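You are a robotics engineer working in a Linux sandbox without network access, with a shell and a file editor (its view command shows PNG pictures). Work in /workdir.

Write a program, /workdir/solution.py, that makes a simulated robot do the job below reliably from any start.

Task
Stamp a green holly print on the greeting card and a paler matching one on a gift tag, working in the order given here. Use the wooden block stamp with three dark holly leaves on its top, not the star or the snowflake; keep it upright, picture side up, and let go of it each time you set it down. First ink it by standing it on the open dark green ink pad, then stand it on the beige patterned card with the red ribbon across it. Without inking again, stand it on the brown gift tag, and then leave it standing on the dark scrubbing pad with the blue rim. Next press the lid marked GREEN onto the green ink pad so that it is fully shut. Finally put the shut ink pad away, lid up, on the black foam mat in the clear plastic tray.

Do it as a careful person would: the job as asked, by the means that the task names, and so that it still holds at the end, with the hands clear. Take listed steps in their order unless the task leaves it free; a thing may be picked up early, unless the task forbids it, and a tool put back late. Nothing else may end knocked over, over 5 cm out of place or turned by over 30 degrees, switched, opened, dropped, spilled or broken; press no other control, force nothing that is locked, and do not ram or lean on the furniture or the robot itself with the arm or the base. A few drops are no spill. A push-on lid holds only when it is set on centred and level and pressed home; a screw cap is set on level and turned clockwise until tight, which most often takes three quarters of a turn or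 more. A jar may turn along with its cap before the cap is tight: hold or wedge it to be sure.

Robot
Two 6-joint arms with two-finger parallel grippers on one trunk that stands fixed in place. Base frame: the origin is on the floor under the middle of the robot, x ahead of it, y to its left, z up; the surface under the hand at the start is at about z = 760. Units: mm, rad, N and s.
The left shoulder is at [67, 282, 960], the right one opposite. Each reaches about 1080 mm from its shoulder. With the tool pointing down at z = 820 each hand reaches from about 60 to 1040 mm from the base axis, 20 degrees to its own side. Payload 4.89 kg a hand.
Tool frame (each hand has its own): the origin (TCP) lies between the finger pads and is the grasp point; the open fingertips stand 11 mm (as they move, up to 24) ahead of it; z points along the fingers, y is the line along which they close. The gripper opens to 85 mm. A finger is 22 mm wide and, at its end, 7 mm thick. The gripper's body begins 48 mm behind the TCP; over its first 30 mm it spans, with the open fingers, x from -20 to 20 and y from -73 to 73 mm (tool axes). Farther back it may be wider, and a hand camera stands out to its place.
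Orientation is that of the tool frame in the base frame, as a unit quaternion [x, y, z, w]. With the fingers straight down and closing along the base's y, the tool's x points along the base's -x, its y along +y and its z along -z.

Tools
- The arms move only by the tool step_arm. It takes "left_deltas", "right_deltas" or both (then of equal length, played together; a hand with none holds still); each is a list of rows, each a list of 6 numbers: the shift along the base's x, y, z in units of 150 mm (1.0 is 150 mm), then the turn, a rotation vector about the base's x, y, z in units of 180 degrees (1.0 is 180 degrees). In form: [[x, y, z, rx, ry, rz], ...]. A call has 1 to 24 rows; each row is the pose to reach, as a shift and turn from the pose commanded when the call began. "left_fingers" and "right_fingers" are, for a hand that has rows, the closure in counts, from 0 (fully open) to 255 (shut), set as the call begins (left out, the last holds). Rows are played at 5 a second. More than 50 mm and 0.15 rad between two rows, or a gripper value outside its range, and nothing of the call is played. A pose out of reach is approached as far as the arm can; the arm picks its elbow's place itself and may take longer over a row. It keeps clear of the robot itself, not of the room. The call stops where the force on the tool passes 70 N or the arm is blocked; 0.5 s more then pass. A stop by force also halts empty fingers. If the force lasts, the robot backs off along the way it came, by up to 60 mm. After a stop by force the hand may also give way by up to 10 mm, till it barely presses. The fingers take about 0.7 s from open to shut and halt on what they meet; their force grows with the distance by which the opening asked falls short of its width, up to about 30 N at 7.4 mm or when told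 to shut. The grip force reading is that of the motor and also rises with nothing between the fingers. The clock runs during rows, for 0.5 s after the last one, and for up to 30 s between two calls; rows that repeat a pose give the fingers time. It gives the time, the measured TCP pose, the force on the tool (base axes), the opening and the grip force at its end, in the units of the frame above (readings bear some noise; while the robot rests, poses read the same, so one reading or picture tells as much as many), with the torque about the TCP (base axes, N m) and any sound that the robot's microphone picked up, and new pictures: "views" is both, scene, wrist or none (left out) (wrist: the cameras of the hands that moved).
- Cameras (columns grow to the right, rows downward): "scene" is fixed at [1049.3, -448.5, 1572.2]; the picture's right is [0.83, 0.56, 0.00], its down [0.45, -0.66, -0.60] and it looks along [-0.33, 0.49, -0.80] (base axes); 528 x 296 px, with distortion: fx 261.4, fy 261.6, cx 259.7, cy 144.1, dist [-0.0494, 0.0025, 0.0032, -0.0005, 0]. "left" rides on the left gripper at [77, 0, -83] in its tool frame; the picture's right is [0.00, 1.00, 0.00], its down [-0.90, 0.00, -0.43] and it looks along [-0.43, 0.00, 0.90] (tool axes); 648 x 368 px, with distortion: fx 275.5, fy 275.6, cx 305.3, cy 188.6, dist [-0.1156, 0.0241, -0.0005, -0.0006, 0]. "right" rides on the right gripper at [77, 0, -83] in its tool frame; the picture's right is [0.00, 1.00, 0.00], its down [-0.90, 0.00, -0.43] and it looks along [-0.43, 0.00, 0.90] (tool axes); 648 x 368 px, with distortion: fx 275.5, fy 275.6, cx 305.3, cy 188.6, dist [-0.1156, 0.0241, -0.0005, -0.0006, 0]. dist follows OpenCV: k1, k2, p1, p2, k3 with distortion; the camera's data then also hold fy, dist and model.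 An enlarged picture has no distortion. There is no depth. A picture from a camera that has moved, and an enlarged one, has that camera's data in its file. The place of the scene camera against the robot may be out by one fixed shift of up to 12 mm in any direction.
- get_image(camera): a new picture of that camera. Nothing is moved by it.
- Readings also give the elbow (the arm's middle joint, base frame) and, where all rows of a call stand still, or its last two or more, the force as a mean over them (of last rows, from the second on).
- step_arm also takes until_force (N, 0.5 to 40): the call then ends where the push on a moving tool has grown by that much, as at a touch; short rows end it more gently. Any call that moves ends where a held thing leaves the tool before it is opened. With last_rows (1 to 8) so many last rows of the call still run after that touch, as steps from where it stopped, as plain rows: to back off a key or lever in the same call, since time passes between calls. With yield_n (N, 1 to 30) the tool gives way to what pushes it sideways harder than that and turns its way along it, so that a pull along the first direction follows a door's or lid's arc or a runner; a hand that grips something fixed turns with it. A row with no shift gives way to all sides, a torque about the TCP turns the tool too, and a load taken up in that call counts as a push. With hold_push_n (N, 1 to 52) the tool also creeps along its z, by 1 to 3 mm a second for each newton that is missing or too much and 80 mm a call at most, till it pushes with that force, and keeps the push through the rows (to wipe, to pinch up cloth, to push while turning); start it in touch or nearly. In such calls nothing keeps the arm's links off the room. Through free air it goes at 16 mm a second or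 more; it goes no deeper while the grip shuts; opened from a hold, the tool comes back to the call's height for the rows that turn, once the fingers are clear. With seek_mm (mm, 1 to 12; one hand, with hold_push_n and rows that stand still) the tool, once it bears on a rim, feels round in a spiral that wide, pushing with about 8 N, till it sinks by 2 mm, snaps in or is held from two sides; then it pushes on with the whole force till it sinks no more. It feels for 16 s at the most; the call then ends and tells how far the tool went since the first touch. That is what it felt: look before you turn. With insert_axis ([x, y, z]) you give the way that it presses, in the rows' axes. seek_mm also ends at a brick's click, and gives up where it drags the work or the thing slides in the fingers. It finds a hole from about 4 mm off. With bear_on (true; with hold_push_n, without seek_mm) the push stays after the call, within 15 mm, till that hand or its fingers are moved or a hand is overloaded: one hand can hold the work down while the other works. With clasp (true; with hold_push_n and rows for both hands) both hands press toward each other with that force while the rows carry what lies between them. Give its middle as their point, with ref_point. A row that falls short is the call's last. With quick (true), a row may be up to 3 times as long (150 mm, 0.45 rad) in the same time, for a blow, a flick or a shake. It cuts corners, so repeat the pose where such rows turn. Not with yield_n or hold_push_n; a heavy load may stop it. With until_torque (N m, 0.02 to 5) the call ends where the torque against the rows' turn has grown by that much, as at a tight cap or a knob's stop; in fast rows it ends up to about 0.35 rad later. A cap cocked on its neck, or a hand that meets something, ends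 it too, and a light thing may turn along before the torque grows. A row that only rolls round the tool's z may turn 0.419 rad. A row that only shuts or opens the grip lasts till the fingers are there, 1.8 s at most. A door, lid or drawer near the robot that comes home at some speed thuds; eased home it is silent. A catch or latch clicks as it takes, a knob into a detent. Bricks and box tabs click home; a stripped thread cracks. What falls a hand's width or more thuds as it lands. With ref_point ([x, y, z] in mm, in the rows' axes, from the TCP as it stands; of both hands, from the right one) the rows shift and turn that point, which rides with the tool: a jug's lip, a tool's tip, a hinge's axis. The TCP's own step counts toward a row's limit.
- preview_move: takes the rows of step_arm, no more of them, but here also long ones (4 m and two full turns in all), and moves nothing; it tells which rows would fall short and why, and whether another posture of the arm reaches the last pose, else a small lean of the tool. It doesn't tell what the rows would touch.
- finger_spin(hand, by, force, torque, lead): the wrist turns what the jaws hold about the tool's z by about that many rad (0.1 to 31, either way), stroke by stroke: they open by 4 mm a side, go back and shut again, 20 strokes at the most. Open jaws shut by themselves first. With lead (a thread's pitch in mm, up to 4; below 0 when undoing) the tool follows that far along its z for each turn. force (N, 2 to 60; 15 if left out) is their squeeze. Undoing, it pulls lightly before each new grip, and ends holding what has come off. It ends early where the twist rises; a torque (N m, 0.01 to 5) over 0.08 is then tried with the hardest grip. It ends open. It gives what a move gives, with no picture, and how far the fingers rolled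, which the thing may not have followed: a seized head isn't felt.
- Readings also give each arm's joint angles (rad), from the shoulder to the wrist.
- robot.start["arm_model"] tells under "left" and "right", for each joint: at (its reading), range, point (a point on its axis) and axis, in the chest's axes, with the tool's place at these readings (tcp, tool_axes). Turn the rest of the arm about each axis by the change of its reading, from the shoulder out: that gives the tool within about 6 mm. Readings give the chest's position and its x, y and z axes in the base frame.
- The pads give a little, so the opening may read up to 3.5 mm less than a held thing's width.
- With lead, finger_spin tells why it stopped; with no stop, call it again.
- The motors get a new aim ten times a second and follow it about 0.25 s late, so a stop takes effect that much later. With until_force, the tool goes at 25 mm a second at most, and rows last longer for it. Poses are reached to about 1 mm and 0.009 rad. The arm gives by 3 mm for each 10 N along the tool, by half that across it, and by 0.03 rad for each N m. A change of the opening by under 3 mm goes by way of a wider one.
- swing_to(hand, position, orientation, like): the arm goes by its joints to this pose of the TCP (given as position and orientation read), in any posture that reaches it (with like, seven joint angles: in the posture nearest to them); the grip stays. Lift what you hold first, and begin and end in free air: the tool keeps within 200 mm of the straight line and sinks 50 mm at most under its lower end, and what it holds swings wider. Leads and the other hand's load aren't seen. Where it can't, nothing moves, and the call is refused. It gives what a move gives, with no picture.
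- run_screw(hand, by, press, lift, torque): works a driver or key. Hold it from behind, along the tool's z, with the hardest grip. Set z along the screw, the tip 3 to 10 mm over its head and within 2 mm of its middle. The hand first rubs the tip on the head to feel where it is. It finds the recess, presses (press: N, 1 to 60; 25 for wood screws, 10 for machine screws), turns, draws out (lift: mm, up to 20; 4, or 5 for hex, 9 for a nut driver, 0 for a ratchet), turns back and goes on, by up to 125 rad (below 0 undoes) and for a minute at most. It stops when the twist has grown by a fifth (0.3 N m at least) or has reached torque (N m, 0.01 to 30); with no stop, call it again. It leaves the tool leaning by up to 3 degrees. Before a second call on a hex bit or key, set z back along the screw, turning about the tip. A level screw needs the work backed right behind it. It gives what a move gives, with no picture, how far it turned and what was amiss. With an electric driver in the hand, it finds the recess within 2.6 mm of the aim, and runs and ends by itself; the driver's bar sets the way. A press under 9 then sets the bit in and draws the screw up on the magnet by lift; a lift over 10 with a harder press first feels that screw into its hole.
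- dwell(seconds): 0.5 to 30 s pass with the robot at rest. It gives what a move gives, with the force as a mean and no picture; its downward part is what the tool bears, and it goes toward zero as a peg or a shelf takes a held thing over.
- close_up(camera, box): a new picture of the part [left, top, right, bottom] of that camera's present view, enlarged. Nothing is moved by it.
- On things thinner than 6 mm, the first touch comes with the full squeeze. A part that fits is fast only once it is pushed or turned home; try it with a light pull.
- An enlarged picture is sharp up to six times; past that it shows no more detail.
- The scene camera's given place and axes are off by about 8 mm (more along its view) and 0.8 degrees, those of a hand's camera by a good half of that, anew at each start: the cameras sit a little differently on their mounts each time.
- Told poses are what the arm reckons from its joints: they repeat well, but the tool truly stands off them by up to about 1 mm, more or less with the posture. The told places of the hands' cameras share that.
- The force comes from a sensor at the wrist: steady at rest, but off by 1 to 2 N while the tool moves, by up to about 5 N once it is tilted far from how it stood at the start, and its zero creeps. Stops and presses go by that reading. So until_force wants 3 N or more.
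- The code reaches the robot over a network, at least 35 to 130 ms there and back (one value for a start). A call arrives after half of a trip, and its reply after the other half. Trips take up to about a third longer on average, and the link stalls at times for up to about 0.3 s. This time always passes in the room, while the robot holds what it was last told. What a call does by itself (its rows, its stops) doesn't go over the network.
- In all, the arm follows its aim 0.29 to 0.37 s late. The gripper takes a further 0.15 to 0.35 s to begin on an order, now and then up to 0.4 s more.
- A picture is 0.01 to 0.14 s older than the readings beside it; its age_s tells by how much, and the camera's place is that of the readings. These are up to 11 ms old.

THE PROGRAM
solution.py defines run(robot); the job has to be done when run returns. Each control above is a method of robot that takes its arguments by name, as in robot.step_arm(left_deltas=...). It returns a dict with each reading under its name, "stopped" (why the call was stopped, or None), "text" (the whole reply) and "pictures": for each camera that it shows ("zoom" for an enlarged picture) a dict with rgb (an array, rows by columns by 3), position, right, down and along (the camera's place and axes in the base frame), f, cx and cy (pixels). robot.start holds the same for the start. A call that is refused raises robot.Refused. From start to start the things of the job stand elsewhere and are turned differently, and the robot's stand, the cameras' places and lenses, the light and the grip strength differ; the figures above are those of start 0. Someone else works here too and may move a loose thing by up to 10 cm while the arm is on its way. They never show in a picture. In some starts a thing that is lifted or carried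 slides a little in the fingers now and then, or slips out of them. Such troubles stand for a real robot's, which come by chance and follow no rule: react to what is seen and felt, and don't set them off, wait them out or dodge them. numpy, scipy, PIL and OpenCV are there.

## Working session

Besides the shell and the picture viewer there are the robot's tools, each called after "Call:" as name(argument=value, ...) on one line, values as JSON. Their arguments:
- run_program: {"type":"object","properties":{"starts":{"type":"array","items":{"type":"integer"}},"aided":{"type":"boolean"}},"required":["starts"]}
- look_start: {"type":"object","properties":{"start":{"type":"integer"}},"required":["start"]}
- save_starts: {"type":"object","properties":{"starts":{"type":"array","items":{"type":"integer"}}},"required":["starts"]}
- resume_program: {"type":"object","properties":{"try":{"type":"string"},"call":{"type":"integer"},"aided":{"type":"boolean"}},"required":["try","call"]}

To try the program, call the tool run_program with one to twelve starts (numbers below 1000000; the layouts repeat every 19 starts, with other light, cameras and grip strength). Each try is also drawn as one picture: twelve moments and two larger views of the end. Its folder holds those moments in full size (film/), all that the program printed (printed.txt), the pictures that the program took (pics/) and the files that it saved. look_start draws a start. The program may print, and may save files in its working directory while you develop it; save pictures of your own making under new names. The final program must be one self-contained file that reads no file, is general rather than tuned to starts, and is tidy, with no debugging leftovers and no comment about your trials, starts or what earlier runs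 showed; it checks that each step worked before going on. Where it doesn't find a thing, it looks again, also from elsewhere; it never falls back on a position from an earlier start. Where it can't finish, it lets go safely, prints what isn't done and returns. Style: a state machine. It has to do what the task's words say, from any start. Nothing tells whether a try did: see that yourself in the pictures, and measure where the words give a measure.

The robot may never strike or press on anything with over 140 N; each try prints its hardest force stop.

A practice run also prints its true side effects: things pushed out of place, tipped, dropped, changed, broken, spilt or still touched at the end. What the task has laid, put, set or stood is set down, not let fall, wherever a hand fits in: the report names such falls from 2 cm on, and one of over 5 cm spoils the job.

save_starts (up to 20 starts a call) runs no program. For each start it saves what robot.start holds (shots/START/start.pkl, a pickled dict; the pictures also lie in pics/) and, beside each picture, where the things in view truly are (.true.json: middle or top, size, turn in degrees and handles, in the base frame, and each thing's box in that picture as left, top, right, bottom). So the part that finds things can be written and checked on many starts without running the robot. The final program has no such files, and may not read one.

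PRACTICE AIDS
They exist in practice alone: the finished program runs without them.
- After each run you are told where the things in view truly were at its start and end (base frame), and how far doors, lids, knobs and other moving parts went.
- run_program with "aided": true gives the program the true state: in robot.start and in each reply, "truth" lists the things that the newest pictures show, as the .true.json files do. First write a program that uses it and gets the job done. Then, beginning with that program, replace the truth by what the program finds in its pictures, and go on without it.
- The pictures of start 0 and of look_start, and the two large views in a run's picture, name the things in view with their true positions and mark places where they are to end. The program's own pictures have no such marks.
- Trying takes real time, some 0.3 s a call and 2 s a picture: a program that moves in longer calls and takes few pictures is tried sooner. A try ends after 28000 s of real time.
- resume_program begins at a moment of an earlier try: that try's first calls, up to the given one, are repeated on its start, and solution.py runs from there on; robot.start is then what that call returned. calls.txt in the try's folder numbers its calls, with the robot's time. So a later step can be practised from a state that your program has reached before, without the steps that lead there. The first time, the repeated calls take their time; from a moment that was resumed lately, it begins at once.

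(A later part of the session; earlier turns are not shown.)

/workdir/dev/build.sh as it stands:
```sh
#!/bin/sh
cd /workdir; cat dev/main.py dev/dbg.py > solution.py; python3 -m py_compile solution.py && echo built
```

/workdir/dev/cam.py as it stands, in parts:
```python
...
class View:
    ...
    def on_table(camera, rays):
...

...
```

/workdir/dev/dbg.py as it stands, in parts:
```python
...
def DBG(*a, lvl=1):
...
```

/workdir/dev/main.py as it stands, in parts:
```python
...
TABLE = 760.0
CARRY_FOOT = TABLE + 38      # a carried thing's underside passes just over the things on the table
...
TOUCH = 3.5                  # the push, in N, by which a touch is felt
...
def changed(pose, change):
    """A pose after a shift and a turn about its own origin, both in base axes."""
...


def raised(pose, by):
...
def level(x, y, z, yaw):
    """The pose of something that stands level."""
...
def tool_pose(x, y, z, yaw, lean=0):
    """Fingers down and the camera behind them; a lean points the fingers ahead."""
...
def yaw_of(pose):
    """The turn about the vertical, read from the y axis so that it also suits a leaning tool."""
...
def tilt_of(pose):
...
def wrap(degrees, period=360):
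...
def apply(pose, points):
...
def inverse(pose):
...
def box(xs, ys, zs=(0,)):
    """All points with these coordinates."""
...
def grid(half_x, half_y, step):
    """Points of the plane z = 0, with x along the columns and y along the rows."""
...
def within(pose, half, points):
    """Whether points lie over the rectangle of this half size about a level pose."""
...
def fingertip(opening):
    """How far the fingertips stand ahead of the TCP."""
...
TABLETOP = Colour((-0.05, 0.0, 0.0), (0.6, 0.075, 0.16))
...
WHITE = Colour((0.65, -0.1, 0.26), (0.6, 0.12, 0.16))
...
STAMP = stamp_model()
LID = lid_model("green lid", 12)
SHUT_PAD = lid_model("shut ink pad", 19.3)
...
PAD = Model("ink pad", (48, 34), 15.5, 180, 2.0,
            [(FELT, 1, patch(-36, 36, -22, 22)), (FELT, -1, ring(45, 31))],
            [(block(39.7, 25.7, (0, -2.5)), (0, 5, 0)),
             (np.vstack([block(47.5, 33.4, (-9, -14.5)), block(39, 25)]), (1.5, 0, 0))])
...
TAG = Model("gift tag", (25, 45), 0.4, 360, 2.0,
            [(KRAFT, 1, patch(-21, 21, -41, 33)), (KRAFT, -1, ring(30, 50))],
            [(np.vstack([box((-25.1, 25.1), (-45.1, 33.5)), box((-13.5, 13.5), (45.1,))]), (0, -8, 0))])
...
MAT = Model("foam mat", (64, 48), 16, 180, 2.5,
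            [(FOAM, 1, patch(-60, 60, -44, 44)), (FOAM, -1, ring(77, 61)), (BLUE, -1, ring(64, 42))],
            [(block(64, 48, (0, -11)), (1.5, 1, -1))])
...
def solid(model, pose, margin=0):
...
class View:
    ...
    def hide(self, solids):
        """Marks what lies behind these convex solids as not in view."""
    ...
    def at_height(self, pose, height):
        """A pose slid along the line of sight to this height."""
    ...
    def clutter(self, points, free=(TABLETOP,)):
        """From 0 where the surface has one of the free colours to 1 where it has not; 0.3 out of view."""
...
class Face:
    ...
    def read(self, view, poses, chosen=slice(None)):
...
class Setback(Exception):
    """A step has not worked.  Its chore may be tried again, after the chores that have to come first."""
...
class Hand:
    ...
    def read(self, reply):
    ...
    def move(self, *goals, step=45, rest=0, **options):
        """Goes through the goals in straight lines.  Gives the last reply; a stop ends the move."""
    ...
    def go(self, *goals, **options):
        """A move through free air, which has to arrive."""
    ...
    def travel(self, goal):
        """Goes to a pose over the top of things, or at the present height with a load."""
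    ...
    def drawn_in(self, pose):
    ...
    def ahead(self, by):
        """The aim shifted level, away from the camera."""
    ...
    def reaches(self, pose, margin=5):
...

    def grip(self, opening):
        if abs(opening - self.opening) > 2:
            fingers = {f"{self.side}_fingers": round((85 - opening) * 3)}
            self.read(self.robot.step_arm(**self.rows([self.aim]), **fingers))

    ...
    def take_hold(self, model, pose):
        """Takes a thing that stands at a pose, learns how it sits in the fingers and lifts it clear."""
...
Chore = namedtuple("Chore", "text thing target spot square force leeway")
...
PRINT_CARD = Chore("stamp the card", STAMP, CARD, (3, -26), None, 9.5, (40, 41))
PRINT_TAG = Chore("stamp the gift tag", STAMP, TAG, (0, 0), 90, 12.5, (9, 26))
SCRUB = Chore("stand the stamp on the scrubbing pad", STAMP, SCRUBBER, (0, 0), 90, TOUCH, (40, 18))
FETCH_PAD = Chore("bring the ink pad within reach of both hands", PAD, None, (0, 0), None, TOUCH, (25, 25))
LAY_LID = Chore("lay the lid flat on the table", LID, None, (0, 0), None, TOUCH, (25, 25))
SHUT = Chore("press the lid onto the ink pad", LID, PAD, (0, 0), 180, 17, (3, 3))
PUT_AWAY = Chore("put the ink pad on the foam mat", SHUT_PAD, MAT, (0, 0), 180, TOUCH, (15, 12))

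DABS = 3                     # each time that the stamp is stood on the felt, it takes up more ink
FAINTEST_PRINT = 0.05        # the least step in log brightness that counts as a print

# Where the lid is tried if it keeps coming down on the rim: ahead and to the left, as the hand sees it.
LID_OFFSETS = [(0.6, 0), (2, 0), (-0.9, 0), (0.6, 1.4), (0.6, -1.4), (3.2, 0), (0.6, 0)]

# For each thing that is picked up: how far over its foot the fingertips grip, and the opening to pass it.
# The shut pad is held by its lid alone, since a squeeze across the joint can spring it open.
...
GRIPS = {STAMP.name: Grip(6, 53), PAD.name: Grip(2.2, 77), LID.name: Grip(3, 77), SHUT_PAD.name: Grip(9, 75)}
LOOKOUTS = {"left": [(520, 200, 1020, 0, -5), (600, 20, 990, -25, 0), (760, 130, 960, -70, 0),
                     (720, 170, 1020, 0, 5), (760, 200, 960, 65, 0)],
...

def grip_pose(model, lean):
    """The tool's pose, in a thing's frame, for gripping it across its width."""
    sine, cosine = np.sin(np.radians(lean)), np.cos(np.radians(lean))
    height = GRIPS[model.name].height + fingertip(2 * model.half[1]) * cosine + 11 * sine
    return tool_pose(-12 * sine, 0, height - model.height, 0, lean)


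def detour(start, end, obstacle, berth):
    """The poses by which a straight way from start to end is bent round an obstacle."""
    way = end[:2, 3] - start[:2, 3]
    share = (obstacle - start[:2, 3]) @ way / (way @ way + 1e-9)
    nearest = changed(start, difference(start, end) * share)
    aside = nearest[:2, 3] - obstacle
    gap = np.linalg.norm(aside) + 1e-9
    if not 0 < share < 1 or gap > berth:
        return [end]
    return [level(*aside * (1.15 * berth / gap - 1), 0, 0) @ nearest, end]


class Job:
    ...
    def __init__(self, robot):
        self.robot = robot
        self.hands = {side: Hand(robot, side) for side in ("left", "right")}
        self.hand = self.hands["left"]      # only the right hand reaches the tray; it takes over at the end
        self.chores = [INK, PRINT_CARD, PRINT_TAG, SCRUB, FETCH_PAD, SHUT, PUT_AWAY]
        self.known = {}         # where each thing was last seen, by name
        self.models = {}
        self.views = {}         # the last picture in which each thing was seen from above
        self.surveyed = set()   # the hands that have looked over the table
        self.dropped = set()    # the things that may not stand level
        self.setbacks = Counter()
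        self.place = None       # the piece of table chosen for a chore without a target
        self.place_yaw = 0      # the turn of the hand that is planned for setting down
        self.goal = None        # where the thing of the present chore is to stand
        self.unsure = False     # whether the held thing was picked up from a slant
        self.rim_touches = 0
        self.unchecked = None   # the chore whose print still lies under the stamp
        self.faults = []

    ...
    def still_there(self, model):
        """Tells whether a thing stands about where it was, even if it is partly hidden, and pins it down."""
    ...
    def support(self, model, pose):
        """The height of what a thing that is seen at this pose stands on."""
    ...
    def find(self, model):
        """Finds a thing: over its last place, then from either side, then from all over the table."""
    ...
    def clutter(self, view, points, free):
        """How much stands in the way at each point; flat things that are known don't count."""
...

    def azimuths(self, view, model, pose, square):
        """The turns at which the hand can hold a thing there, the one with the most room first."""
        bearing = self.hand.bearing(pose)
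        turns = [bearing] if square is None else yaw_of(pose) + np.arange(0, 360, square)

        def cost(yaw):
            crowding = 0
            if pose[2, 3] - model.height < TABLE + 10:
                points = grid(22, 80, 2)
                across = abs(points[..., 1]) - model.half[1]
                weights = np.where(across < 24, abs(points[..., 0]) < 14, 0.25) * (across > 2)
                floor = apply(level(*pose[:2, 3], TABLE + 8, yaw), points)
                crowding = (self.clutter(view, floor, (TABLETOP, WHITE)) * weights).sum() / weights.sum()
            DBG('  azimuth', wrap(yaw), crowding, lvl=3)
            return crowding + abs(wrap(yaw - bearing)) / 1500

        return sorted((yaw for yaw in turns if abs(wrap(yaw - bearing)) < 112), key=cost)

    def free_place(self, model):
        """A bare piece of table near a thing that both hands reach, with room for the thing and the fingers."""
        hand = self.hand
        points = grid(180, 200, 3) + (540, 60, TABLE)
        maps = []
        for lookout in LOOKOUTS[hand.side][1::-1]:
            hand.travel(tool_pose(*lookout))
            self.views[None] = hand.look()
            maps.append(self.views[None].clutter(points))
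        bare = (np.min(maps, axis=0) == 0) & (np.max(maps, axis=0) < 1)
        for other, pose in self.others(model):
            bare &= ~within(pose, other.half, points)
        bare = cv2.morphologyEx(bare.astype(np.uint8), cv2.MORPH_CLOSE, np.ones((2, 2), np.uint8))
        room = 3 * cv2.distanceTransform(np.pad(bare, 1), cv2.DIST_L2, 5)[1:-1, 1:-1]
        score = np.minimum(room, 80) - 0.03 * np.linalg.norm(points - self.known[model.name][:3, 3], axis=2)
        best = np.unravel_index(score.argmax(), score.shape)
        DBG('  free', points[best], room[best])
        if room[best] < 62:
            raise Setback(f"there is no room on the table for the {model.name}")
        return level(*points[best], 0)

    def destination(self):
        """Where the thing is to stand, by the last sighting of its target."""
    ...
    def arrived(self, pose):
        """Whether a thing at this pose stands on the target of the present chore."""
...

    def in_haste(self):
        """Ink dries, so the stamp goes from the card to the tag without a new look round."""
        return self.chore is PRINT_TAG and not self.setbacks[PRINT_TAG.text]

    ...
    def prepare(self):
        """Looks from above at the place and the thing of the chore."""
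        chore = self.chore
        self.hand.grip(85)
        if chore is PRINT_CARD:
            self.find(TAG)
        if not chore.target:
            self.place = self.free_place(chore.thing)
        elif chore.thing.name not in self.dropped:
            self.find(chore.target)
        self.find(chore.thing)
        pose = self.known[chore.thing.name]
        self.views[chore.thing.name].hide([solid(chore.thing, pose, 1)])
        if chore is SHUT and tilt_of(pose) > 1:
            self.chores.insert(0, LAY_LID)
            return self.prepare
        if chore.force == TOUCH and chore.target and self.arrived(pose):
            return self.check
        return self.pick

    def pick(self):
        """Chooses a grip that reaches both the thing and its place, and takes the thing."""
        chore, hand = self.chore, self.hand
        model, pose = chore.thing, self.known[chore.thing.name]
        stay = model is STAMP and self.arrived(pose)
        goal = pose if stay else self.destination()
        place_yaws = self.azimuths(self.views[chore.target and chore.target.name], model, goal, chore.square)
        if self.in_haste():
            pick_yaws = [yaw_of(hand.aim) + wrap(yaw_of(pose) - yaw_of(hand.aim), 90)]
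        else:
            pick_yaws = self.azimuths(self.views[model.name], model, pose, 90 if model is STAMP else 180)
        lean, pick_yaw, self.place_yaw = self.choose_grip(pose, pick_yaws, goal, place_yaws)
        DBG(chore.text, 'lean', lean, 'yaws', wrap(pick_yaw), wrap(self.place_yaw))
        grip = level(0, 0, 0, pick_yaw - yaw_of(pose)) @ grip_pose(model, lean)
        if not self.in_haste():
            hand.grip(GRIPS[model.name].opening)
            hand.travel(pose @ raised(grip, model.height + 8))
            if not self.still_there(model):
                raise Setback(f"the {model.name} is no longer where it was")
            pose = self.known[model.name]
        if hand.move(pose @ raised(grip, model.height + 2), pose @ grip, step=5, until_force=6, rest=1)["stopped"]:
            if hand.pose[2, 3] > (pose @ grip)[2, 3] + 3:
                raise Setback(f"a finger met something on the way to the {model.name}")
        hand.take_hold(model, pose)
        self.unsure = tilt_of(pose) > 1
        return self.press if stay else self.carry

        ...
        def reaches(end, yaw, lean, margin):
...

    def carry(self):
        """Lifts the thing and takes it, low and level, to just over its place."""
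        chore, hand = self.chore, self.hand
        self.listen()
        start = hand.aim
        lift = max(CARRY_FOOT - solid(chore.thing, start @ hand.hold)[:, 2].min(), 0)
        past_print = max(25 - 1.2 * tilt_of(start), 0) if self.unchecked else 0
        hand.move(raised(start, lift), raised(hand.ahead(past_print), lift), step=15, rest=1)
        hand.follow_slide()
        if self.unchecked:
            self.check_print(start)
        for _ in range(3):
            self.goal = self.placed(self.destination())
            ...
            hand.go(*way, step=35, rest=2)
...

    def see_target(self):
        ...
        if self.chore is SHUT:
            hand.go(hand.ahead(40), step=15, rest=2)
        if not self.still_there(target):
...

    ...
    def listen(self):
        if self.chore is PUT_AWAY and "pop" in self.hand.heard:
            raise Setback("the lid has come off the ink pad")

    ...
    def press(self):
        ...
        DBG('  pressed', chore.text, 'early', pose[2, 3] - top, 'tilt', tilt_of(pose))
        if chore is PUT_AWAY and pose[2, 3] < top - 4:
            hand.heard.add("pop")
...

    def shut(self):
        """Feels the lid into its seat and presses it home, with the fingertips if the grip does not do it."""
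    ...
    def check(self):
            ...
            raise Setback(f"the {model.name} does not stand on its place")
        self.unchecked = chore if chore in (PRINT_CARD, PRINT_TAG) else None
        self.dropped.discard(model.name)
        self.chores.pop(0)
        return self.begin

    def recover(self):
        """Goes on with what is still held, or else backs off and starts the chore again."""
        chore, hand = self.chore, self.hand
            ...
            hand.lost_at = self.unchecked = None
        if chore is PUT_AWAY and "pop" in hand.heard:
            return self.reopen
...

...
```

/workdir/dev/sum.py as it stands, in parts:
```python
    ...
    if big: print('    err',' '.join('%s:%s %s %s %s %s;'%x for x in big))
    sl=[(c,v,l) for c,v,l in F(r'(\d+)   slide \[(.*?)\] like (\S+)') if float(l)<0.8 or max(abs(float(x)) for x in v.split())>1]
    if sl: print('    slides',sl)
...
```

Call:
resume_program(try="032_start36", call=281, aided=true)

```text
start 36: the program ran to its end; ended at 536 s after 181 calls; force stops 0; side effects: none; picture: runs/033_start36/film.png
truly, at the start (base frame, mm): holly stamp middle [644.0, 259.0, 772.0], turned 112.0 degrees; green ink pad middle [911.0, 186.0, 768.0], turned 78.0 degrees; acetate card front middle [895.0, -82.0, 761.0], turned -137.0 degrees; kraft gift tag middle [729.0, 39.0, 760.0], turned -87.0 degrees; stamp scrubbing pad middle [616.0, -16.0, 767.0], turned -91.0 degrees; black foam stamping mat middle [855.0, -285.0, 770.0], turned -103.0 degrees; cream gift tag middle [585.0, -140.0, 760.0], turned 7.0 degrees; scalloped stamp block middle [430.0, -150.0, 772.0], turned -90.0 degrees; pearl sticker sheet middle [749.0, -158.0, 760.0], turned -100.0 degrees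; gem sticker sheet middle [735.0, -88.0, 760.0], turned -72.0 degrees; felt ink blender middle [582.0, 350.0, 793.0], turned -90.0 degrees; gold border sticker middle [753.0, -84.0, 761.0], turned -72.0 degrees; star stamp middle [450.0, 250.0, 772.0], turned -90.0 degrees; square stamp block middle [690.0, 165.0, 766.0], turned -99.0 degrees; white card blank middle [603.0, -385.0, 760.0], turned 1.0 degrees; snowflake stamp middle [450.0, 350.0, 772.0], turned -90.0 degrees
truly, at the end (base frame, mm): holly stamp middle [616.0, -16.0, 787.0], turned 179.0 degrees; green ink pad middle [505.0, 93.0, 768.0], turned 145.0 degrees; acetate card front middle [895.0, -82.0, 761.0], turned -137.0 degrees; kraft gift tag middle [729.0, 38.0, 760.0], turned -87.0 degrees; stamp scrubbing pad middle [616.0, -16.0, 767.0], turned -91.0 degrees; black foam stamping mat middle [855.0, -285.0, 770.0], turned -103.0 degrees; green ink pad lid middle [807.0, 154.0, 766.0], turned -88.0 degrees; square stamp block middle [690.0, 165.0, 766.0], turned -99.0 degrees; scrap card sheet middle [896.0, -47.0, 760.0], turned -92.0 degrees; gold ink pad lid middle [960.0, 315.0, 773.0], turned -93.0 degrees; gold border sticker middle [753.0, -84.0, 761.0], turned -72.0 degrees; gold ink pad middle [960.0, 315.0, 768.0], turned -93.0 degrees; gem sticker sheet middle [735.0, -88.0, 760.0], turned -72.0 degrees; stamping platform lid middle [730.0, 390.0, 780.0], turned to -0.2 degrees (shut 0.0, open 115.0); greeting cling stamp middle [725.0, 390.0, 775.0], turned -90.0 degrees; stamping platform middle [730.0, 390.0, 772.0], turned -90.0 degrees
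truly, parts that move: stamp cleaner pump slides from 0 (shut) to 6 (open) mm: -0 at the start, -0 to -0 on the way, -0 at the end; stamping platform lid turns from 0 (shut) to 115 (open) degrees: -0.2 at the start, -0.2 to -0.2 on the way, -0.2 at the end; embossing machine crank turns from 0 (shut) to 360 (open) degrees: 0 at the start, 0 to 0 on the way, 0 at the end
held 0.6 [800.2 158.9 783.9] 67.9 -1.0 [800.0, 160.0, 772.0] 0 [766.0, 778.0]
   slide [0.2 6.8 0.5] 0.99 67.9
   slide [0.2 6.8 0.5] 0.99 67.9
   slide [0.2 6.8 0.5] 0.99 67.9
   slide [0.2 6.9 0.5] 0.99 67.9
   slide [0.2 6.9 0.5] 0.99 67.9
after [799.8 140.2 880.8] 77.2 -0.8 [800.0, 160.0, 766.0] 0 [760.0, 772.0]
held 0.6 [800.  160.1 784. ] 67.9 -0.5 [800.0, 160.0, 772.0] 0 [766.0, 778.0]
   slide [0.  0.2 0.1] 0.99 67.9
   slide [0.  0.2 0.1] 0.99 67.9
   slide [-0.   0.2  0.1] 0.99 67.9
   slide [-0.   0.2  0. ] 0.99 67.9
   slide [-0.   0.3  0. ] 0.99 67.9
after [799.7 141.1 880.2] 76.8 -0.5 [800.0, 159.0, 766.0] 0 [760.0, 772.0]
held 0.6 [800.1 159.5 783.4] 67.9 -0.3 [800.0, 159.0, 772.0] 0 [766.0, 778.0]
   slide [-0.   0.2  0. ] 0.99 67.9
   slide [-0.   3.   0.2] 0.99 67.9
   slide [-0.   3.1  0.2] 0.99 67.9
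   slide [-0.   3.1  0.2] 0.99 67.9
   slide [-0.   3.1  0.2] 0.99 67.9
after [800.1 139.7 879.5] 77.2 -0.5 [800.0, 159.0, 766.0] 0 [760.0, 772.0]
held 3.0 [800.  158.6 785.8] 67.9 -0.8 [800.0, 159.0, 772.0] 0 [766.0, 778.0]
   slide [0.  0.1 0.1] 0.99 67.9
   slide [0.  0.2 0.1] 0.99 67.9
   slide [0.  0.2 0.1] 0.99 67.9
   slide [0.  0.2 0.1] 0.99 67.9
   slide [0.  0.2 0.1] 0.99 67.9
after [800.2 139.4 880.1] 77.2 -0.5 [800.0, 160.0, 766.0] 0 [760.0, 772.0]
held 3.0 [800.2 159.8 785.4] 67.9 -0.8 [800.0, 160.0, 772.0] 0 [765.0, 778.0]
   slide [0.  0.2 0.1] 0.99 67.9
   slide [0.  0.2 0.1] 0.99 67.9
   slide [0.  0.2 0.1] 0.99 67.9
   slide [0.  0.2 0.1] 0.99 67.9
    the green lid slipped out of the fingers
after [800.2 139.8 880.7] 77.2 -0.5 [807.0, 155.0, 766.0] 0 [760.0, 772.0]
held 3.0 [807.2 155.5 785.6] 67.9 -0.8 [807.0, 154.0, 771.0] 0 [765.0, 777.0]
   slide [0.  0.2 0. ] 0.99 67.9
   slide [0.  0.2 0. ] 0.99 67.9
   slide [-0.1  4.5 -0.1] 0.99 67.9
   slide [-0.1  4.5 -0.1] 0.99 67.9
   slide [-0.1  4.5 -0.1] 0.99 67.9
after [800.1 140.6 879.9] 76.8 -0.7 [807.0, 154.0, 766.0] 0 [760.0, 772.0]
```

```bash
cd /workdir; grep -l "pop" runs/*/log.txt; for f in $(grep -l "pop" runs/*/log.txt); do echo $f; grep -m1 -B7 -A3 "pop" $f | grep -v azimuth | cut -c1-210; done | head -60
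```

```text
runs/014_start2/log.txt
runs/021_start2/log.txt
runs/014_start2/log.txt
365     . r 14 [442.5 100.1 808.9] [0.20 0.10 1.00] 77.30 
367   spot shut ink pad [443.1 99.7 779.3] -38.78 q 0.88 shown 1.00 dz 0.35 err [0.15 -0.27] 0.2
368     . r 1 [442.8 100.3 803.3] [0.20 -0.30 0.60] 77.30 
369     . r 5 [442.5 100.3 781.3] [0.50 0.10 0.60] 77.30 
370     . r 2 [443.5 99.9 782.1] [0.20 0.10 0.40] 77.30 
371     . r 2 [442.9 99.4 782.2] [0.00 -0.30 0.40] 77.30 
372     . r 2 [442.8 99.6 781.0] [0.20 0.10 0.30] 77.30 
373     . r 1 [443.0 99.8 781.2] [0.50 0.00 0.20] 67.90  heard: pop
375   hold shut ink pad q 0.87 dz 0.12 vs centred [0.06 -0.16 -0.00 -0.00 0.00 -0.05] err [0.26 -0.22] 0.3
375 carry put the ink pad on the foam mat
376     . r 6 [442.7 99.5 819.6] [0.50 0.00 -0.30] 67.90 
runs/021_start2/log.txt
259 put the ink pad on the foam mat lean 0 yaws 141.37 -13.15
260     . r 1 [451.7 111.0 884.9] [0.10 -0.60 0.50] 77.30 
261     . r 14 [442.9 99.6 809.3] [0.20 0.10 0.60] 77.30 
263   still shut ink pad [-0.19 -0.27 0.06] q 0.82 shown 1.00 tilt 0.00 err [0.42 -0.09] 0.4
264     . r 8 [443.2 98.9 781.7] [0.10 0.00 0.50] 77.30 
265     . r 1 [443.3 98.9 782.5] [0.40 0.50 0.90] 67.90  heard: pop
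267   hold shut ink pad q 0.71 vs centred [-2.46 -0.26 -0.30] err [-1.40 1.58] 0.8
267 carry put the ink pad on the foam mat t=275.5
268     . r 5 [443.5 98.9 820.8] [-0.10 -0.20 -0.50] 67.90 
```

```bash
cd /workdir; python3 - <<'E'
p='dev/main.py'; s=open(p).read()
def R(a,b,n=1):
    global s
    assert s.count(a)==n,(a,s.count(a)); s=s.replace(a,b)
def between(a,b,new):
    global s
    i=s.index(a); j=s.index(b,i); s=s[:i]+new+s[j:]

R('''FETCH_PAD = Chore("bring the ink pad within reach of both hands", PAD, None, (0, 0), None, TOUCH, (25, 25))
LAY_LID = Chore("lay the lid flat on the table", LID, None, (0, 0), None, TOUCH, (25, 25))
SHUT = Chore("press the lid onto the ink pad", LID, PAD, (0, 0), 180, 17, (3, 3))
PUT_AWAY = Chore("put the ink pad on the foam mat", SHUT_PAD, MAT, (0, 0), 180, TOUCH, (15, 12))
''','''SHUT = Chore("press the lid onto the ink pad", LID, PAD, (0, 0), 180, 17, (3, 3))
HAND_OVER = Chore("bring the shut ink pad within reach of both hands", SHUT_PAD, None, (0, 0), None, TOUCH, (25, 25))
PUT_AWAY = Chore("put the ink pad on the foam mat", SHUT_PAD, MAT, (0, 0), 180, TOUCH, (15, 12))

# These two are done only if the lid cannot be put on as things lie.
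LAY_LID = Chore("lay the lid on a free piece of table", LID, None, (0, 0), None, TOUCH, (25, 25))
FETCH_PAD = Chore("bring the ink pad to a free piece of table", PAD, None, (0, 0), None, TOUCH, (25, 25))
''')
between("# For each thing that is picked up:","LOOKOUTS =",'''PAST_LID = 40                # from this much farther on, the camera sees the pad under the held lid
SHARED_MIDDLE, SHARED_HALF = (540, 60, TABLE), (180, 200)       # the part of the table that both hands reach

# For each thing that is picked up: how far over its foot the fingertips are sent (below 0: till they feel
# the table), the highest at which they still hold it, the opening to pass it, and where along it they may grip.
# The shut pad is held by its lid alone, since a squeeze across the joint can spring it open.
Grip = namedtuple("Grip", "height highest opening shifts")
GRIPS = {STAMP.name: Grip(6, 16, 53, (0,)), SHUT_PAD.name: Grip(8, 14, 75, (0, 34, -34)),
         PAD.name: Grip(-5, 3, 77, (0, 34, -34)), LID.name: Grip(-5, 5.5, 77, (0, 34, -34))}
''')
between("def grip_pose(model, lean):","def detour(",'''def grip_pose(model, lean, shift=0, height=None):
    """The tool's pose, in a thing's frame, for gripping it across its width at a height over its foot."""
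    sine, cosine = np.sin(np.radians(lean)), np.cos(np.radians(lean))
    height = GRIPS[model.name].height if height is None else height
    over_foot = height + fingertip(2 * model.half[1]) * cosine + 11 * sine
    return tool_pose(shift - 12 * sine, 0, over_foot - model.height, 0, lean)


def finger_spots(model, pose, yaw, shift):
    """Where the two fingers come down beside a thing."""
    return apply(level(*pose[:2, 3], 0, yaw), box((shift,), (-model.half[1] - 8, model.half[1] + 8)))


''')
R("SCRUB, FETCH_PAD, SHUT, PUT_AWAY]","SCRUB, SHUT, HAND_OVER, PUT_AWAY]")
R('''        self.setbacks = Counter()
''','''        self.bumps = []         # the spots at which a finger may have met something
        self.setbacks = Counter()
''')
between("    def azimuths(self, view, model, pose, square):","    def free_place(",'''    def stances(self, view, model, pose, square, shifts=(0,)):
        """The turns and shifts at which the hand can hold a thing there, the one with the most room first."""
        bearing = self.hand.bearing(pose)
        turns = [bearing] if square is None else yaw_of(pose) + np.arange(0, 360, square)

        def cost(stance):
            yaw, shift = stance
            crowding = 0
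            if pose[2, 3] - model.height < TABLE + 10:
                points = grid(22, 80, 2)
                across = abs(points[..., 1]) - model.half[1]
                weights = np.where(across < 24, abs(points[..., 0]) < 14, 0.25) * (across > 2)
                floor = apply(level(*pose[:2, 3], TABLE + 8, yaw), points + (shift, 0, 0))
                crowding = (self.clutter(view, floor, (TABLETOP, WHITE)) * weights).sum() / weights.sum()
            bumps = sum(np.linalg.norm(spot - bump) < 16
                        for spot in finger_spots(model, pose, yaw, shift) for bump in self.bumps)
            DBG('  azimuth', wrap(yaw), shift, crowding, bumps, lvl=3)
            return crowding + abs(wrap(yaw - bearing)) / 1500 + 1.2 * bool(shift) + 2.4 * bumps

        return sorted(((yaw, shift) for yaw in turns for shift in shifts if abs(wrap(yaw - bearing)) < 112), key=cost)

''')
R("points = grid(180, 200, 3) + (540, 60, TABLE)","points = grid(*SHARED_HALF, 3) + SHARED_MIDDLE")
R('''    def in_haste(self):
''','''    def on_table(self, model):
        pose = self.known[model.name]
        return tilt_of(pose) < 1 and pose[2, 3] - model.height < TABLE + 3

    def in_haste(self):
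''')
between('''        if chore is PRINT_CARD:
            self.find(TAG)''','''    def carry(self):''','''        if chore is PRINT_CARD:
            self.find(TAG)
        if chore.target and chore.thing.name not in self.dropped:
            self.find(chore.target)
        self.find(chore.thing)
        pose = self.known[chore.thing.name]
        self.views[chore.thing.name].hide([solid(chore.thing, pose, 1)])
        if chore is HAND_OVER and self.on_table(SHUT_PAD) and within(level(*SHARED_MIDDLE, 0), SHARED_HALF, pose[:3, 3]):
            return self.tick_off
        if not chore.target:
            self.place = self.free_place(chore.thing)
        elif chore.force == TOUCH and self.arrived(pose):
            return self.check
        return self.pick

    def pick(self):
        """Chooses a grip that reaches both the thing and its place, and takes the thing."""
        chore, hand = self.chore, self.hand
        model, pose = chore.thing, self.known[chore.thing.name]
        stay = model is STAMP and self.arrived(pose)
        lean, yaw, shift, self.place_yaw = self.choose_grip(pose, pose if stay else self.destination())
        DBG(chore.text, 'lean', lean, 'yaws', wrap(yaw), wrap(self.place_yaw), 'shift', shift)
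        if chore is SHUT and (shift or not self.on_table(LID)):
            raise Setback("the lid cannot be gripped squarely where it lies", first=[LAY_LID])
        turn = level(0, 0, 0, yaw - yaw_of(pose))
        over, grip, highest = (turn @ grip_pose(model, lean, shift, height)
                               for height in (model.height + 12, None, GRIPS[model.name].highest))
        if not self.in_haste():
            hand.grip(GRIPS[model.name].opening)
            hand.travel(pose @ over)
            if not self.still_there(model):
                raise Setback(f"the {model.name} is no longer where it was")
            pose = self.known[model.name]
        hand.straddle(model, pose @ over, pose @ grip)
        DBG('  straddle', (inverse(pose) @ hand.pose)[2, 3] - grip[2, 3] + GRIPS[model.name].height)
        bumps, self.bumps = self.bumps, [*self.bumps, *finger_spots(model, pose, yaw, shift)]
        if (inverse(pose) @ hand.pose)[2, 3] > highest[2, 3]:
            raise Setback(f"a finger met something on the way to the {model.name}")
        hand.take_hold(model, pose)
        self.bumps, self.unsure = bumps, tilt_of(pose) > 1
        return self.press if stay else self.carry

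    def choose_grip(self, pose, goal):
        """The least lean, and the best stances, with which the arm reaches both ends of a carry."""
        chore, hand, model = self.chore, self.hand, self.chore.thing
        places = self.stances(self.views[chore.target and chore.target.name], model, goal, chore.square)
        if self.in_haste():
            picks = [(yaw_of(hand.aim) + wrap(yaw_of(pose) - yaw_of(hand.aim), 90), 0)]
        else:
            square = 90 if model is STAMP else 180
            picks = self.stances(self.views[model.name], model, pose, square, GRIPS[model.name].shifts)
        leans = range(0, 37 if model is STAMP else 25, 6)
        for margin, (yaw, shift), (place_yaw, _), lean in itertools.product((12, 2), picks, places, leans):
            ends = [(goal, place_yaw, shift), (pose, yaw, shift)] + [(goal, place_yaw, PAST_LID)] * (chore is SHUT)
            if all(hand.reaches(level(*end[:2, 3], max(end[2, 3] + 22, CARRY_FOOT + model.height), turn)
                                @ grip_pose(model, lean, along, 6), margin) for end, turn, along in ends):
                return lean, yaw, shift, place_yaw
        raise Setback(f"the {model.name} or its place is out of reach", first=[FETCH_PAD] * (chore is SHUT))

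''')
R("hand.go(hand.ahead(40), step=15, rest=2)","hand.go(hand.drawn_in(hand.ahead(PAST_LID)), step=15, rest=2)")
R('''        if self.chore is PUT_AWAY and "pop" in self.hand.heard:''','''        if self.chore.thing is SHUT_PAD and "pop" in self.hand.heard:''')
R('''        if chore is PUT_AWAY and pose[2, 3] < top - 4:''','''        if chore.thing is SHUT_PAD and pose[2, 3] < top - 4:''')
R('''        if chore is PUT_AWAY and "pop" in hand.heard:''','''        if chore.thing is SHUT_PAD and "pop" in hand.heard:''')
R('''        self.unchecked = chore if chore in (PRINT_CARD, PRINT_TAG) else None
        self.dropped.discard(model.name)
        self.chores.pop(0)
        return self.begin
''','''        self.unchecked = chore if chore in (PRINT_CARD, PRINT_TAG) else None
        return self.tick_off

    def tick_off(self):
        self.dropped.discard(self.chores.pop(0).thing.name)
        return self.begin
''')
R('''        chore, hand = self.chore, self.hand
        if hand.lost_at is not None:''','''        chore, hand = self.chore, self.hand
        hand.settle()
        if hand.lost_at is not None:''')
R('''    def grip(self, opening):
''','''    def settle(self):
        """Takes the pose at rest as the one that is commanded, which a stop may have changed."""
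        self.read(self.robot.dwell(seconds=0.5))
        self.aim = self.pose

    def straddle(self, model, over, grip):
        """Lowers the open fingers round a thing; if they touch, it leaves room for them to stretch as they shut."""
        if self.move(over, grip, step=3, until_force=4.5, rest=1)["stopped"]:
            self.move(raised(self.aim, fingertip(2 * model.half[1]) - fingertip(self.opening) + 0.3), rest=1)

    def grip(self, opening):
''')
open(p,'w').write(s)
E
sh dev/build.sh; grep -h "stopped in" runs/032*/log.txt | sed 's/.*hand): //' | sort | uniq -c; grep -h -m1 "the force on the tool changed" runs/032_start36/*.txt | cut -c1-300; awk 'length>120 && !/DBG/' dev/main.py
```

```text
built
      5 the force on the tool changed by as much as was asked; the
      7 the force on the tool changed by as much as was asked; the 
      4 the force on the tool changed by as much as was asked; the  heard: snap
     31 the force on the tool changed by as much as was asked; the c
      2 the force on the tool changed by as much as was asked; the c heard: snap
      1 the held thing left the tool; the commanded pose is now the
      4 the held thing left the tool; the commanded pose is now the 
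198     . l 12 [615.5 -16.70 803.0] [0.00 0.10 0.70] 40.20 stopped in row 8 (left hand): the force on the tool changed by as much as was asked; the c
        pose = seen.pose if tilt_of(seen.pose) > 1 else close.at_height(seen.pose, self.support(model, seen.pose) + model.height)
        if chore is HAND_OVER and self.on_table(SHUT_PAD) and within(level(*SHARED_MIDDLE, 0), SHARED_HALF, pose[:3, 3]):
```

```bash
cd /workdir; python3 - <<'E'
p='dev/main.py'; s=open(p).read()
def R(a,b,n=1):
    global s
    assert s.count(a)==n,(a,s.count(a)); s=s.replace(a,b)
def between(a,b,new):
    global s
    i=s.index(a); j=s.index(b,i); s=s[:i]+new+s[j:]
between("        hand.straddle(model, pose @ over, pose @ grip)","        return self.press if stay",'''        try:
            hand.straddle(model, pose @ over, pose @ grip)
            DBG('  straddle', (inverse(pose) @ hand.pose)[2, 3] - grip[2, 3] + GRIPS[model.name].height)
            if (inverse(pose) @ hand.pose)[2, 3] > highest[2, 3]:
                raise Setback(f"a finger met something on the way to the {model.name}")
            hand.take_hold(model, pose)
        except Setback:
            self.bumps.extend(finger_spots(model, pose, yaw, shift))
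            raise
        self.unsure = tilt_of(pose) > 1
''')
R('''        pose = seen.pose if tilt_of(seen.pose) > 1 else close.at_height(seen.pose, self.support(model, seen.pose) + model.height)
''','''        pose = seen.pose
        if tilt_of(pose) < 1:
            pose = close.at_height(pose, self.support(model, pose) + model.height)
''')
R("SHARED_MIDDLE, SHARED_HALF = (540, 60, TABLE), (180, 200)       # the part of the table that both hands reach","SHARED, SHARED_HALF = level(540, 60, TABLE, 0), (180, 200)      # the part of the table that both hands reach")
R("points = grid(*SHARED_HALF, 3) + SHARED_MIDDLE","points = apply(SHARED, grid(*SHARED_HALF, 3))")
R("within(level(*SHARED_MIDDLE, 0), SHARED_HALF, pose[:3, 3])","within(SHARED, SHARED_HALF, pose[:3, 3])")
open(p,'w').write(s)
p='dev/sum.py'; s=open(p).read()
R("'room',F(r'free .*\\] (\\d+)'))","'room',F(r'free .*\\] (\\d+)'),'tips',' '.join('%.1f'%float(x) for x in F(r'straddle (\\S+)')[4:]))")
R("if float(l)<0.8 or","if float(l)<0.6 or")
open(p,'w').write(s)
E
sh dev/build.sh
```

```text
built
```

Call:
run_program(starts=[36,61,57,11], aided=true)

```text
start 36: the program ran to its end; ended at 358 s after 359 calls; force stops 0; side effects: none; picture: runs/034_start36/film.png
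truly, at the start (base frame, mm): holly stamp middle [644.0, 259.0, 772.0], turned 112.0 degrees; green ink pad middle [911.0, 186.0, 768.0], turned 78.0 degrees; acetate card front middle [895.0, -82.0, 761.0], turned -137.0 degrees; kraft gift tag middle [729.0, 39.0, 760.0], turned -87.0 degrees; stamp scrubbing pad middle [616.0, -16.0, 767.0], turned -91.0 degrees; black foam stamping mat middle [855.0, -285.0, 770.0], turned -103.0 degrees; cream gift tag middle [585.0, -140.0, 760.0], turned 7.0 degrees; scalloped stamp block middle [430.0, -150.0, 772.0], turned -90.0 degrees; pearl sticker sheet middle [749.0, -158.0, 760.0], turned -100.0 degrees; gem sticker sheet middle [735.0, -88.0, 760.0], turned -72.0 degrees; felt ink blender middle [582.0, 350.0, 793.0], turned -90.0 degrees; gold border sticker middle [753.0, -84.0, 761.0], turned -72.0 degrees; star stamp middle [450.0, 250.0, 772.0], turned -90.0 degrees; square stamp block middle [690.0, 165.0, 766.0], turned -99.0 degrees; white card blank middle [603.0, -385.0, 760.0], turned 1.0 degrees; snowflake stamp middle [450.0, 350.0, 772.0], turned -90.0 degrees
truly, at the end (base frame, mm): holly stamp middle [615.0, -16.0, 787.0], turned 88.0 degrees; green ink pad middle [854.0, -284.0, 784.0], turned 166.0 degrees; acetate card front middle [894.0, -82.0, 761.0], turned -137.0 degrees; kraft gift tag middle [729.0, 39.0, 760.0], turned -87.0 degrees; stamp scrubbing pad middle [616.0, -16.0, 767.0], turned -91.0 degrees; black foam stamping mat middle [855.0, -285.0, 770.0], turned -103.0 degrees; green ink pad lid middle [854.0, -284.0, 789.0], turned -14.0 degrees; clear plastic tray middle [870.0, -288.0, 775.0], turned -104.0 degrees; red pearl sticker middle [766.0, -183.0, 762.0], turned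 -90.0 degrees; red pearl sticker middle [768.0, -173.0, 762.0], turned -90.0 degrees; red pearl sticker middle [771.0, -162.0, 762.0], turned -90.0 degrees; red pearl sticker middle [772.0, -151.0, 762.0], turned -90.0 degrees; red pearl sticker middle [774.0, -141.0, 762.0], turned -90.0 degrees; pearl sticker sheet middle [749.0, -158.0, 760.0], turned -100.0 degrees; seal press lever middle [902.0, -505.0, 830.0], turned to 24.0 degrees (shut 24.0, open 0.0); red pearl sticker middle [776.0, -130.0, 762.0], turned -90.0 degrees
truly, parts that move: stamp cleaner pump slides from 0 (shut) to 6 (open) mm: -0 at the start, -0 to -0 on the way, -0 at the end; stamping platform lid turns from 0 (shut) to 115 (open) degrees: -0.2 at the start, -0.2 to -0.2 on the way, -0.2 at the end; embossing machine crank turns from 0 (shut) to 360 (open) degrees: 0 at the start, 0 to 0 on the way, 0 at the end; seal press lever turns from 24 (shut) to 0 (open) degrees: 24 at the start, 24 to 24 on the way, 24 at the end
Setback: the holly stamp is no longer where it was

start 61: the program ran to its end; ended at 379 s after 364 calls; force stops 0; side effects: none; picture: runs/034_start61/film.png
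truly, at the start (base frame, mm): holly stamp middle [838.0, 318.0, 772.0], turned 0.0 degrees; green ink pad middle [920.0, 220.0, 768.0], turned -90.0 degrees; acetate card front middle [895.0, -32.0, 761.0], turned -137.0 degrees; kraft gift tag middle [636.0, 120.0, 760.0], turned -104.0 degrees; stamp scrubbing pad middle [563.0, 7.0, 767.0], turned 179.0 degrees; black foam stamping mat middle [855.0, -235.0, 770.0], turned -103.0 degrees; felt ink blender middle [582.0, 400.0, 793.0], turned -90.0 degrees; scalloped stamp block middle [430.0, -100.0, 772.0], turned -90.0 degrees; cream gift tag middle [585.0, -90.0, 760.0], turned 7.0 degrees; stamping platform lid middle [730.0, 440.0, 780.0], turned to -0.2 degrees (shut 0.0, open 115.0); greeting cling stamp middle [725.0, 440.0, 775.0], turned -90.0 degrees; white card blank middle [603.0, -335.0, 760.0], turned 1.0 degrees; stamping platform middle [730.0, 440.0, 772.0], turned -90.0 degrees; eraser middle [580.0, 490.0, 766.0], turned -70.0 degrees; square stamp block middle [690.0, 215.0, 766.0], turned -99.0 degrees; embossing machine crank middle [775.0, 606.0, 906.0], turned to 0.0 degrees (shut 0.0, open 360.0)
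truly, at the end (base frame, mm): holly stamp middle [563.0, 8.0, 787.0], turned 88.0 degrees; green ink pad middle [853.0, -235.0, 784.0], turned -14.0 degrees; acetate card front middle [895.0, -31.0, 761.0], turned -137.0 degrees; kraft gift tag middle [634.0, 120.0, 760.0], turned -103.0 degrees; stamp scrubbing pad middle [563.0, 7.0, 767.0], turned 179.0 degrees; black foam stamping mat middle [855.0, -235.0, 770.0], turned -103.0 degrees; green ink pad lid middle [853.0, -235.0, 789.0], turned -14.0 degrees; clear plastic tray middle [870.0, -238.0, 775.0], turned -104.0 degrees; red pearl sticker middle [767.0, -133.0, 762.0], turned -90.0 degrees; red pearl sticker middle [768.0, -122.0, 762.0], turned -90.0 degrees; red pearl sticker middle [771.0, -112.0, 762.0], turned -90.0 degrees; red pearl sticker middle [772.0, -101.0, 762.0], turned -90.0 degrees; red pearl sticker middle [774.0, -90.0, 762.0], turned -90.0 degrees; pearl sticker sheet middle [749.0, -108.0, 760.0], turned -100.0 degrees; seal press lever middle [902.0, -455.0, 830.0], turned to 24.0 degrees (shut 24.0, open 0.0); red pearl sticker middle [776.0, -80.0, 762.0], turned -90.0 degrees
truly, parts that move: stamping platform lid turns from 0 (shut) to 115 (open) degrees: -0.2 at the start, -0.2 to -0.2 on the way, -0.2 at the end; embossing machine crank turns from 0 (shut) to 360 (open) degrees: 0 at the start, 0 to 0 on the way, 0 at the end; stamp cleaner pump slides from 0 (shut) to 6 (open) mm: -0 at the start, -0 to -0 on the way, -0 at the end; heat tool switch slides from 0 (shut) to 8 (open) mm: 0 at the start, 0 to 0 on the way, 0 at the end; seal press lever turns from 24 (shut) to 0 (open) degrees: 24 at the start, 24 to 24 on the way, 24 at the end
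Setback: the shut ink pad slipped out of the fingers

start 57: the program ran to its end; ended at 363 s after 363 calls; force stops 0; side effects: none; picture: runs/034_start57/film.png
truly, at the start (base frame, mm): holly stamp middle [638.0, 332.0, 772.0], turned -83.0 degrees; green ink pad middle [955.0, 214.0, 768.0], turned -90.0 degrees; acetate card front middle [945.0, -32.0, 761.0], turned -137.0 degrees; kraft gift tag middle [755.0, 89.0, 760.0], turned -88.0 degrees; stamp scrubbing pad middle [651.0, 35.0, 767.0], turned 100.0 degrees; black foam stamping mat middle [905.0, -235.0, 770.0], turned -103.0 degrees; felt ink blender middle [632.0, 400.0, 793.0], turned -90.0 degrees; square stamp block middle [740.0, 215.0, 766.0], turned -99.0 degrees; scalloped stamp block middle [480.0, -100.0, 772.0], turned -90.0 degrees; star stamp middle [500.0, 300.0, 772.0], turned -90.0 degrees; cream gift tag middle [635.0, -90.0, 760.0], turned 7.0 degrees; stamping platform lid middle [780.0, 440.0, 780.0], turned to -0.2 degrees (shut 0.0, open 115.0); greeting cling stamp middle [775.0, 440.0, 775.0], turned -90.0 degrees; snowflake stamp middle [500.0, 400.0, 772.0], turned -90.0 degrees; stamping platform middle [780.0, 440.0, 772.0], turned -90.0 degrees; eraser middle [630.0, 490.0, 766.0], turned -70.0 degrees
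truly, at the end (base frame, mm): holly stamp middle [650.0, 35.0, 787.0], turned 10.0 degrees; green ink pad middle [904.0, -235.0, 784.0], turned -14.0 degrees; acetate card front middle [945.0, -31.0, 761.0], turned -137.0 degrees; kraft gift tag middle [755.0, 91.0, 760.0], turned -86.0 degrees; stamp scrubbing pad middle [651.0, 35.0, 767.0], turned 100.0 degrees; black foam stamping mat middle [905.0, -235.0, 770.0], turned -103.0 degrees; green ink pad lid middle [904.0, -235.0, 789.0], turned -14.0 degrees; clear plastic tray middle [920.0, -238.0, 775.0], turned -104.0 degrees; red pearl sticker middle [817.0, -133.0, 762.0], turned -90.0 degrees; red pearl sticker middle [818.0, -122.0, 762.0], turned -90.0 degrees; red pearl sticker middle [821.0, -112.0, 762.0], turned -90.0 degrees; red pearl sticker middle [823.0, -101.0, 762.0], turned -90.0 degrees; red pearl sticker middle [824.0, -90.0, 762.0], turned -90.0 degrees; pearl sticker sheet middle [800.0, -108.0, 760.0], turned -100.0 degrees; seal press lever middle [952.0, -455.0, 830.0], turned to 24.0 degrees (shut 24.0, open 0.0); red pearl sticker middle [826.0, -80.0, 762.0], turned -90.0 degrees
truly, parts that move: stamping platform lid turns from 0 (shut) to 115 (open) degrees: -0.2 at the start, -0.2 to -0.2 on the way, -0.2 at the end; heat tool switch slides from 0 (shut) to 8 (open) mm: 0 at the start, 0 to 0 on the way, 0 at the end; stamp cleaner pump slides from 0 (shut) to 6 (open) mm: -0 at the start, -0 to -0 on the way, -0 at the end; seal press lever turns from 24 (shut) to 0 (open) degrees: 24 at the start, 24 to 24 on the way, 24 at the end

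start 11: the program ran to its end; ended at 324 s after 325 calls; force stops 0; side effects: none; picture: runs/034_start11/film.png
truly, at the start (base frame, mm): holly stamp middle [511.0, 170.0, 772.0], turned 163.0 degrees; green ink pad middle [863.0, 157.0, 768.0], turned -132.0 degrees; acetate card front middle [845.0, -82.0, 761.0], turned -137.0 degrees; kraft gift tag middle [674.0, 8.0, 760.0], turned -145.0 degrees; stamp scrubbing pad middle [539.0, 41.0, 767.0], turned 178.0 degrees; black foam stamping mat middle [805.0, -285.0, 770.0], turned -103.0 degrees; felt ink blender middle [532.0, 350.0, 793.0], turned -90.0 degrees; cream gift tag middle [535.0, -140.0, 760.0], turned 7.0 degrees; pearl sticker sheet middle [699.0, -158.0, 760.0], turned -100.0 degrees; stamping platform lid middle [680.0, 390.0, 780.0], turned to -0.2 degrees (shut 0.0, open 115.0); greeting cling stamp middle [675.0, 390.0, 775.0], turned -90.0 degrees; square stamp block middle [640.0, 165.0, 766.0], turned -99.0 degrees; gem sticker sheet middle [685.0, -88.0, 760.0], turned -72.0 degrees; stamping platform middle [680.0, 390.0, 772.0], turned -90.0 degrees; gold border sticker middle [703.0, -84.0, 761.0], turned -72.0 degrees; eraser middle [530.0, 440.0, 766.0], turned -70.0 degrees
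truly, at the end (base frame, mm): holly stamp middle [538.0, 41.0, 787.0], turned -93.0 degrees; green ink pad middle [804.0, -285.0, 784.0], turned 167.0 degrees; acetate card front middle [845.0, -82.0, 761.0], turned -137.0 degrees; kraft gift tag middle [674.0, 7.0, 760.0], turned -144.0 degrees; stamp scrubbing pad middle [539.0, 41.0, 767.0], turned 178.0 degrees; black foam stamping mat middle [805.0, -285.0, 770.0], turned -103.0 degrees; green ink pad lid middle [804.0, -285.0, 789.0], turned -13.0 degrees; clear plastic tray middle [820.0, -288.0, 775.0], turned -104.0 degrees; red pearl sticker middle [716.0, -183.0, 762.0], turned -90.0 degrees; red pearl sticker middle [718.0, -173.0, 762.0], turned -90.0 degrees; red pearl sticker middle [721.0, -162.0, 762.0], turned -90.0 degrees; red pearl sticker middle [722.0, -152.0, 762.0], turned -90.0 degrees; red pearl sticker middle [724.0, -141.0, 762.0], turned -90.0 degrees; pearl sticker sheet middle [699.0, -158.0, 760.0], turned -100.0 degrees; seal press lever middle [852.0, -505.0, 830.0], turned to 24.0 degrees (shut 24.0, open 0.0); red pearl sticker middle [726.0, -130.0, 762.0], turned -90.0 degrees
truly, parts that move: stamping platform lid turns from 0 (shut) to 115 (open) degrees: -0.2 at the start, -0.2 to -0.2 on the way, -0.2 at the end; stamp cleaner pump slides from 0 (shut) to 6 (open) mm: -0 at the start, -0 to -0 on the way, -0 at the end; embossing machine crank turns from 0 (shut) to 360 (open) degrees: 0 at the start, 0 to 0 on the way, 0 at the end; seal press lever turns from 24 (shut) to 0 (open) degrees: 24 at the start, 24 to 24 on the way, 24 at the end
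```

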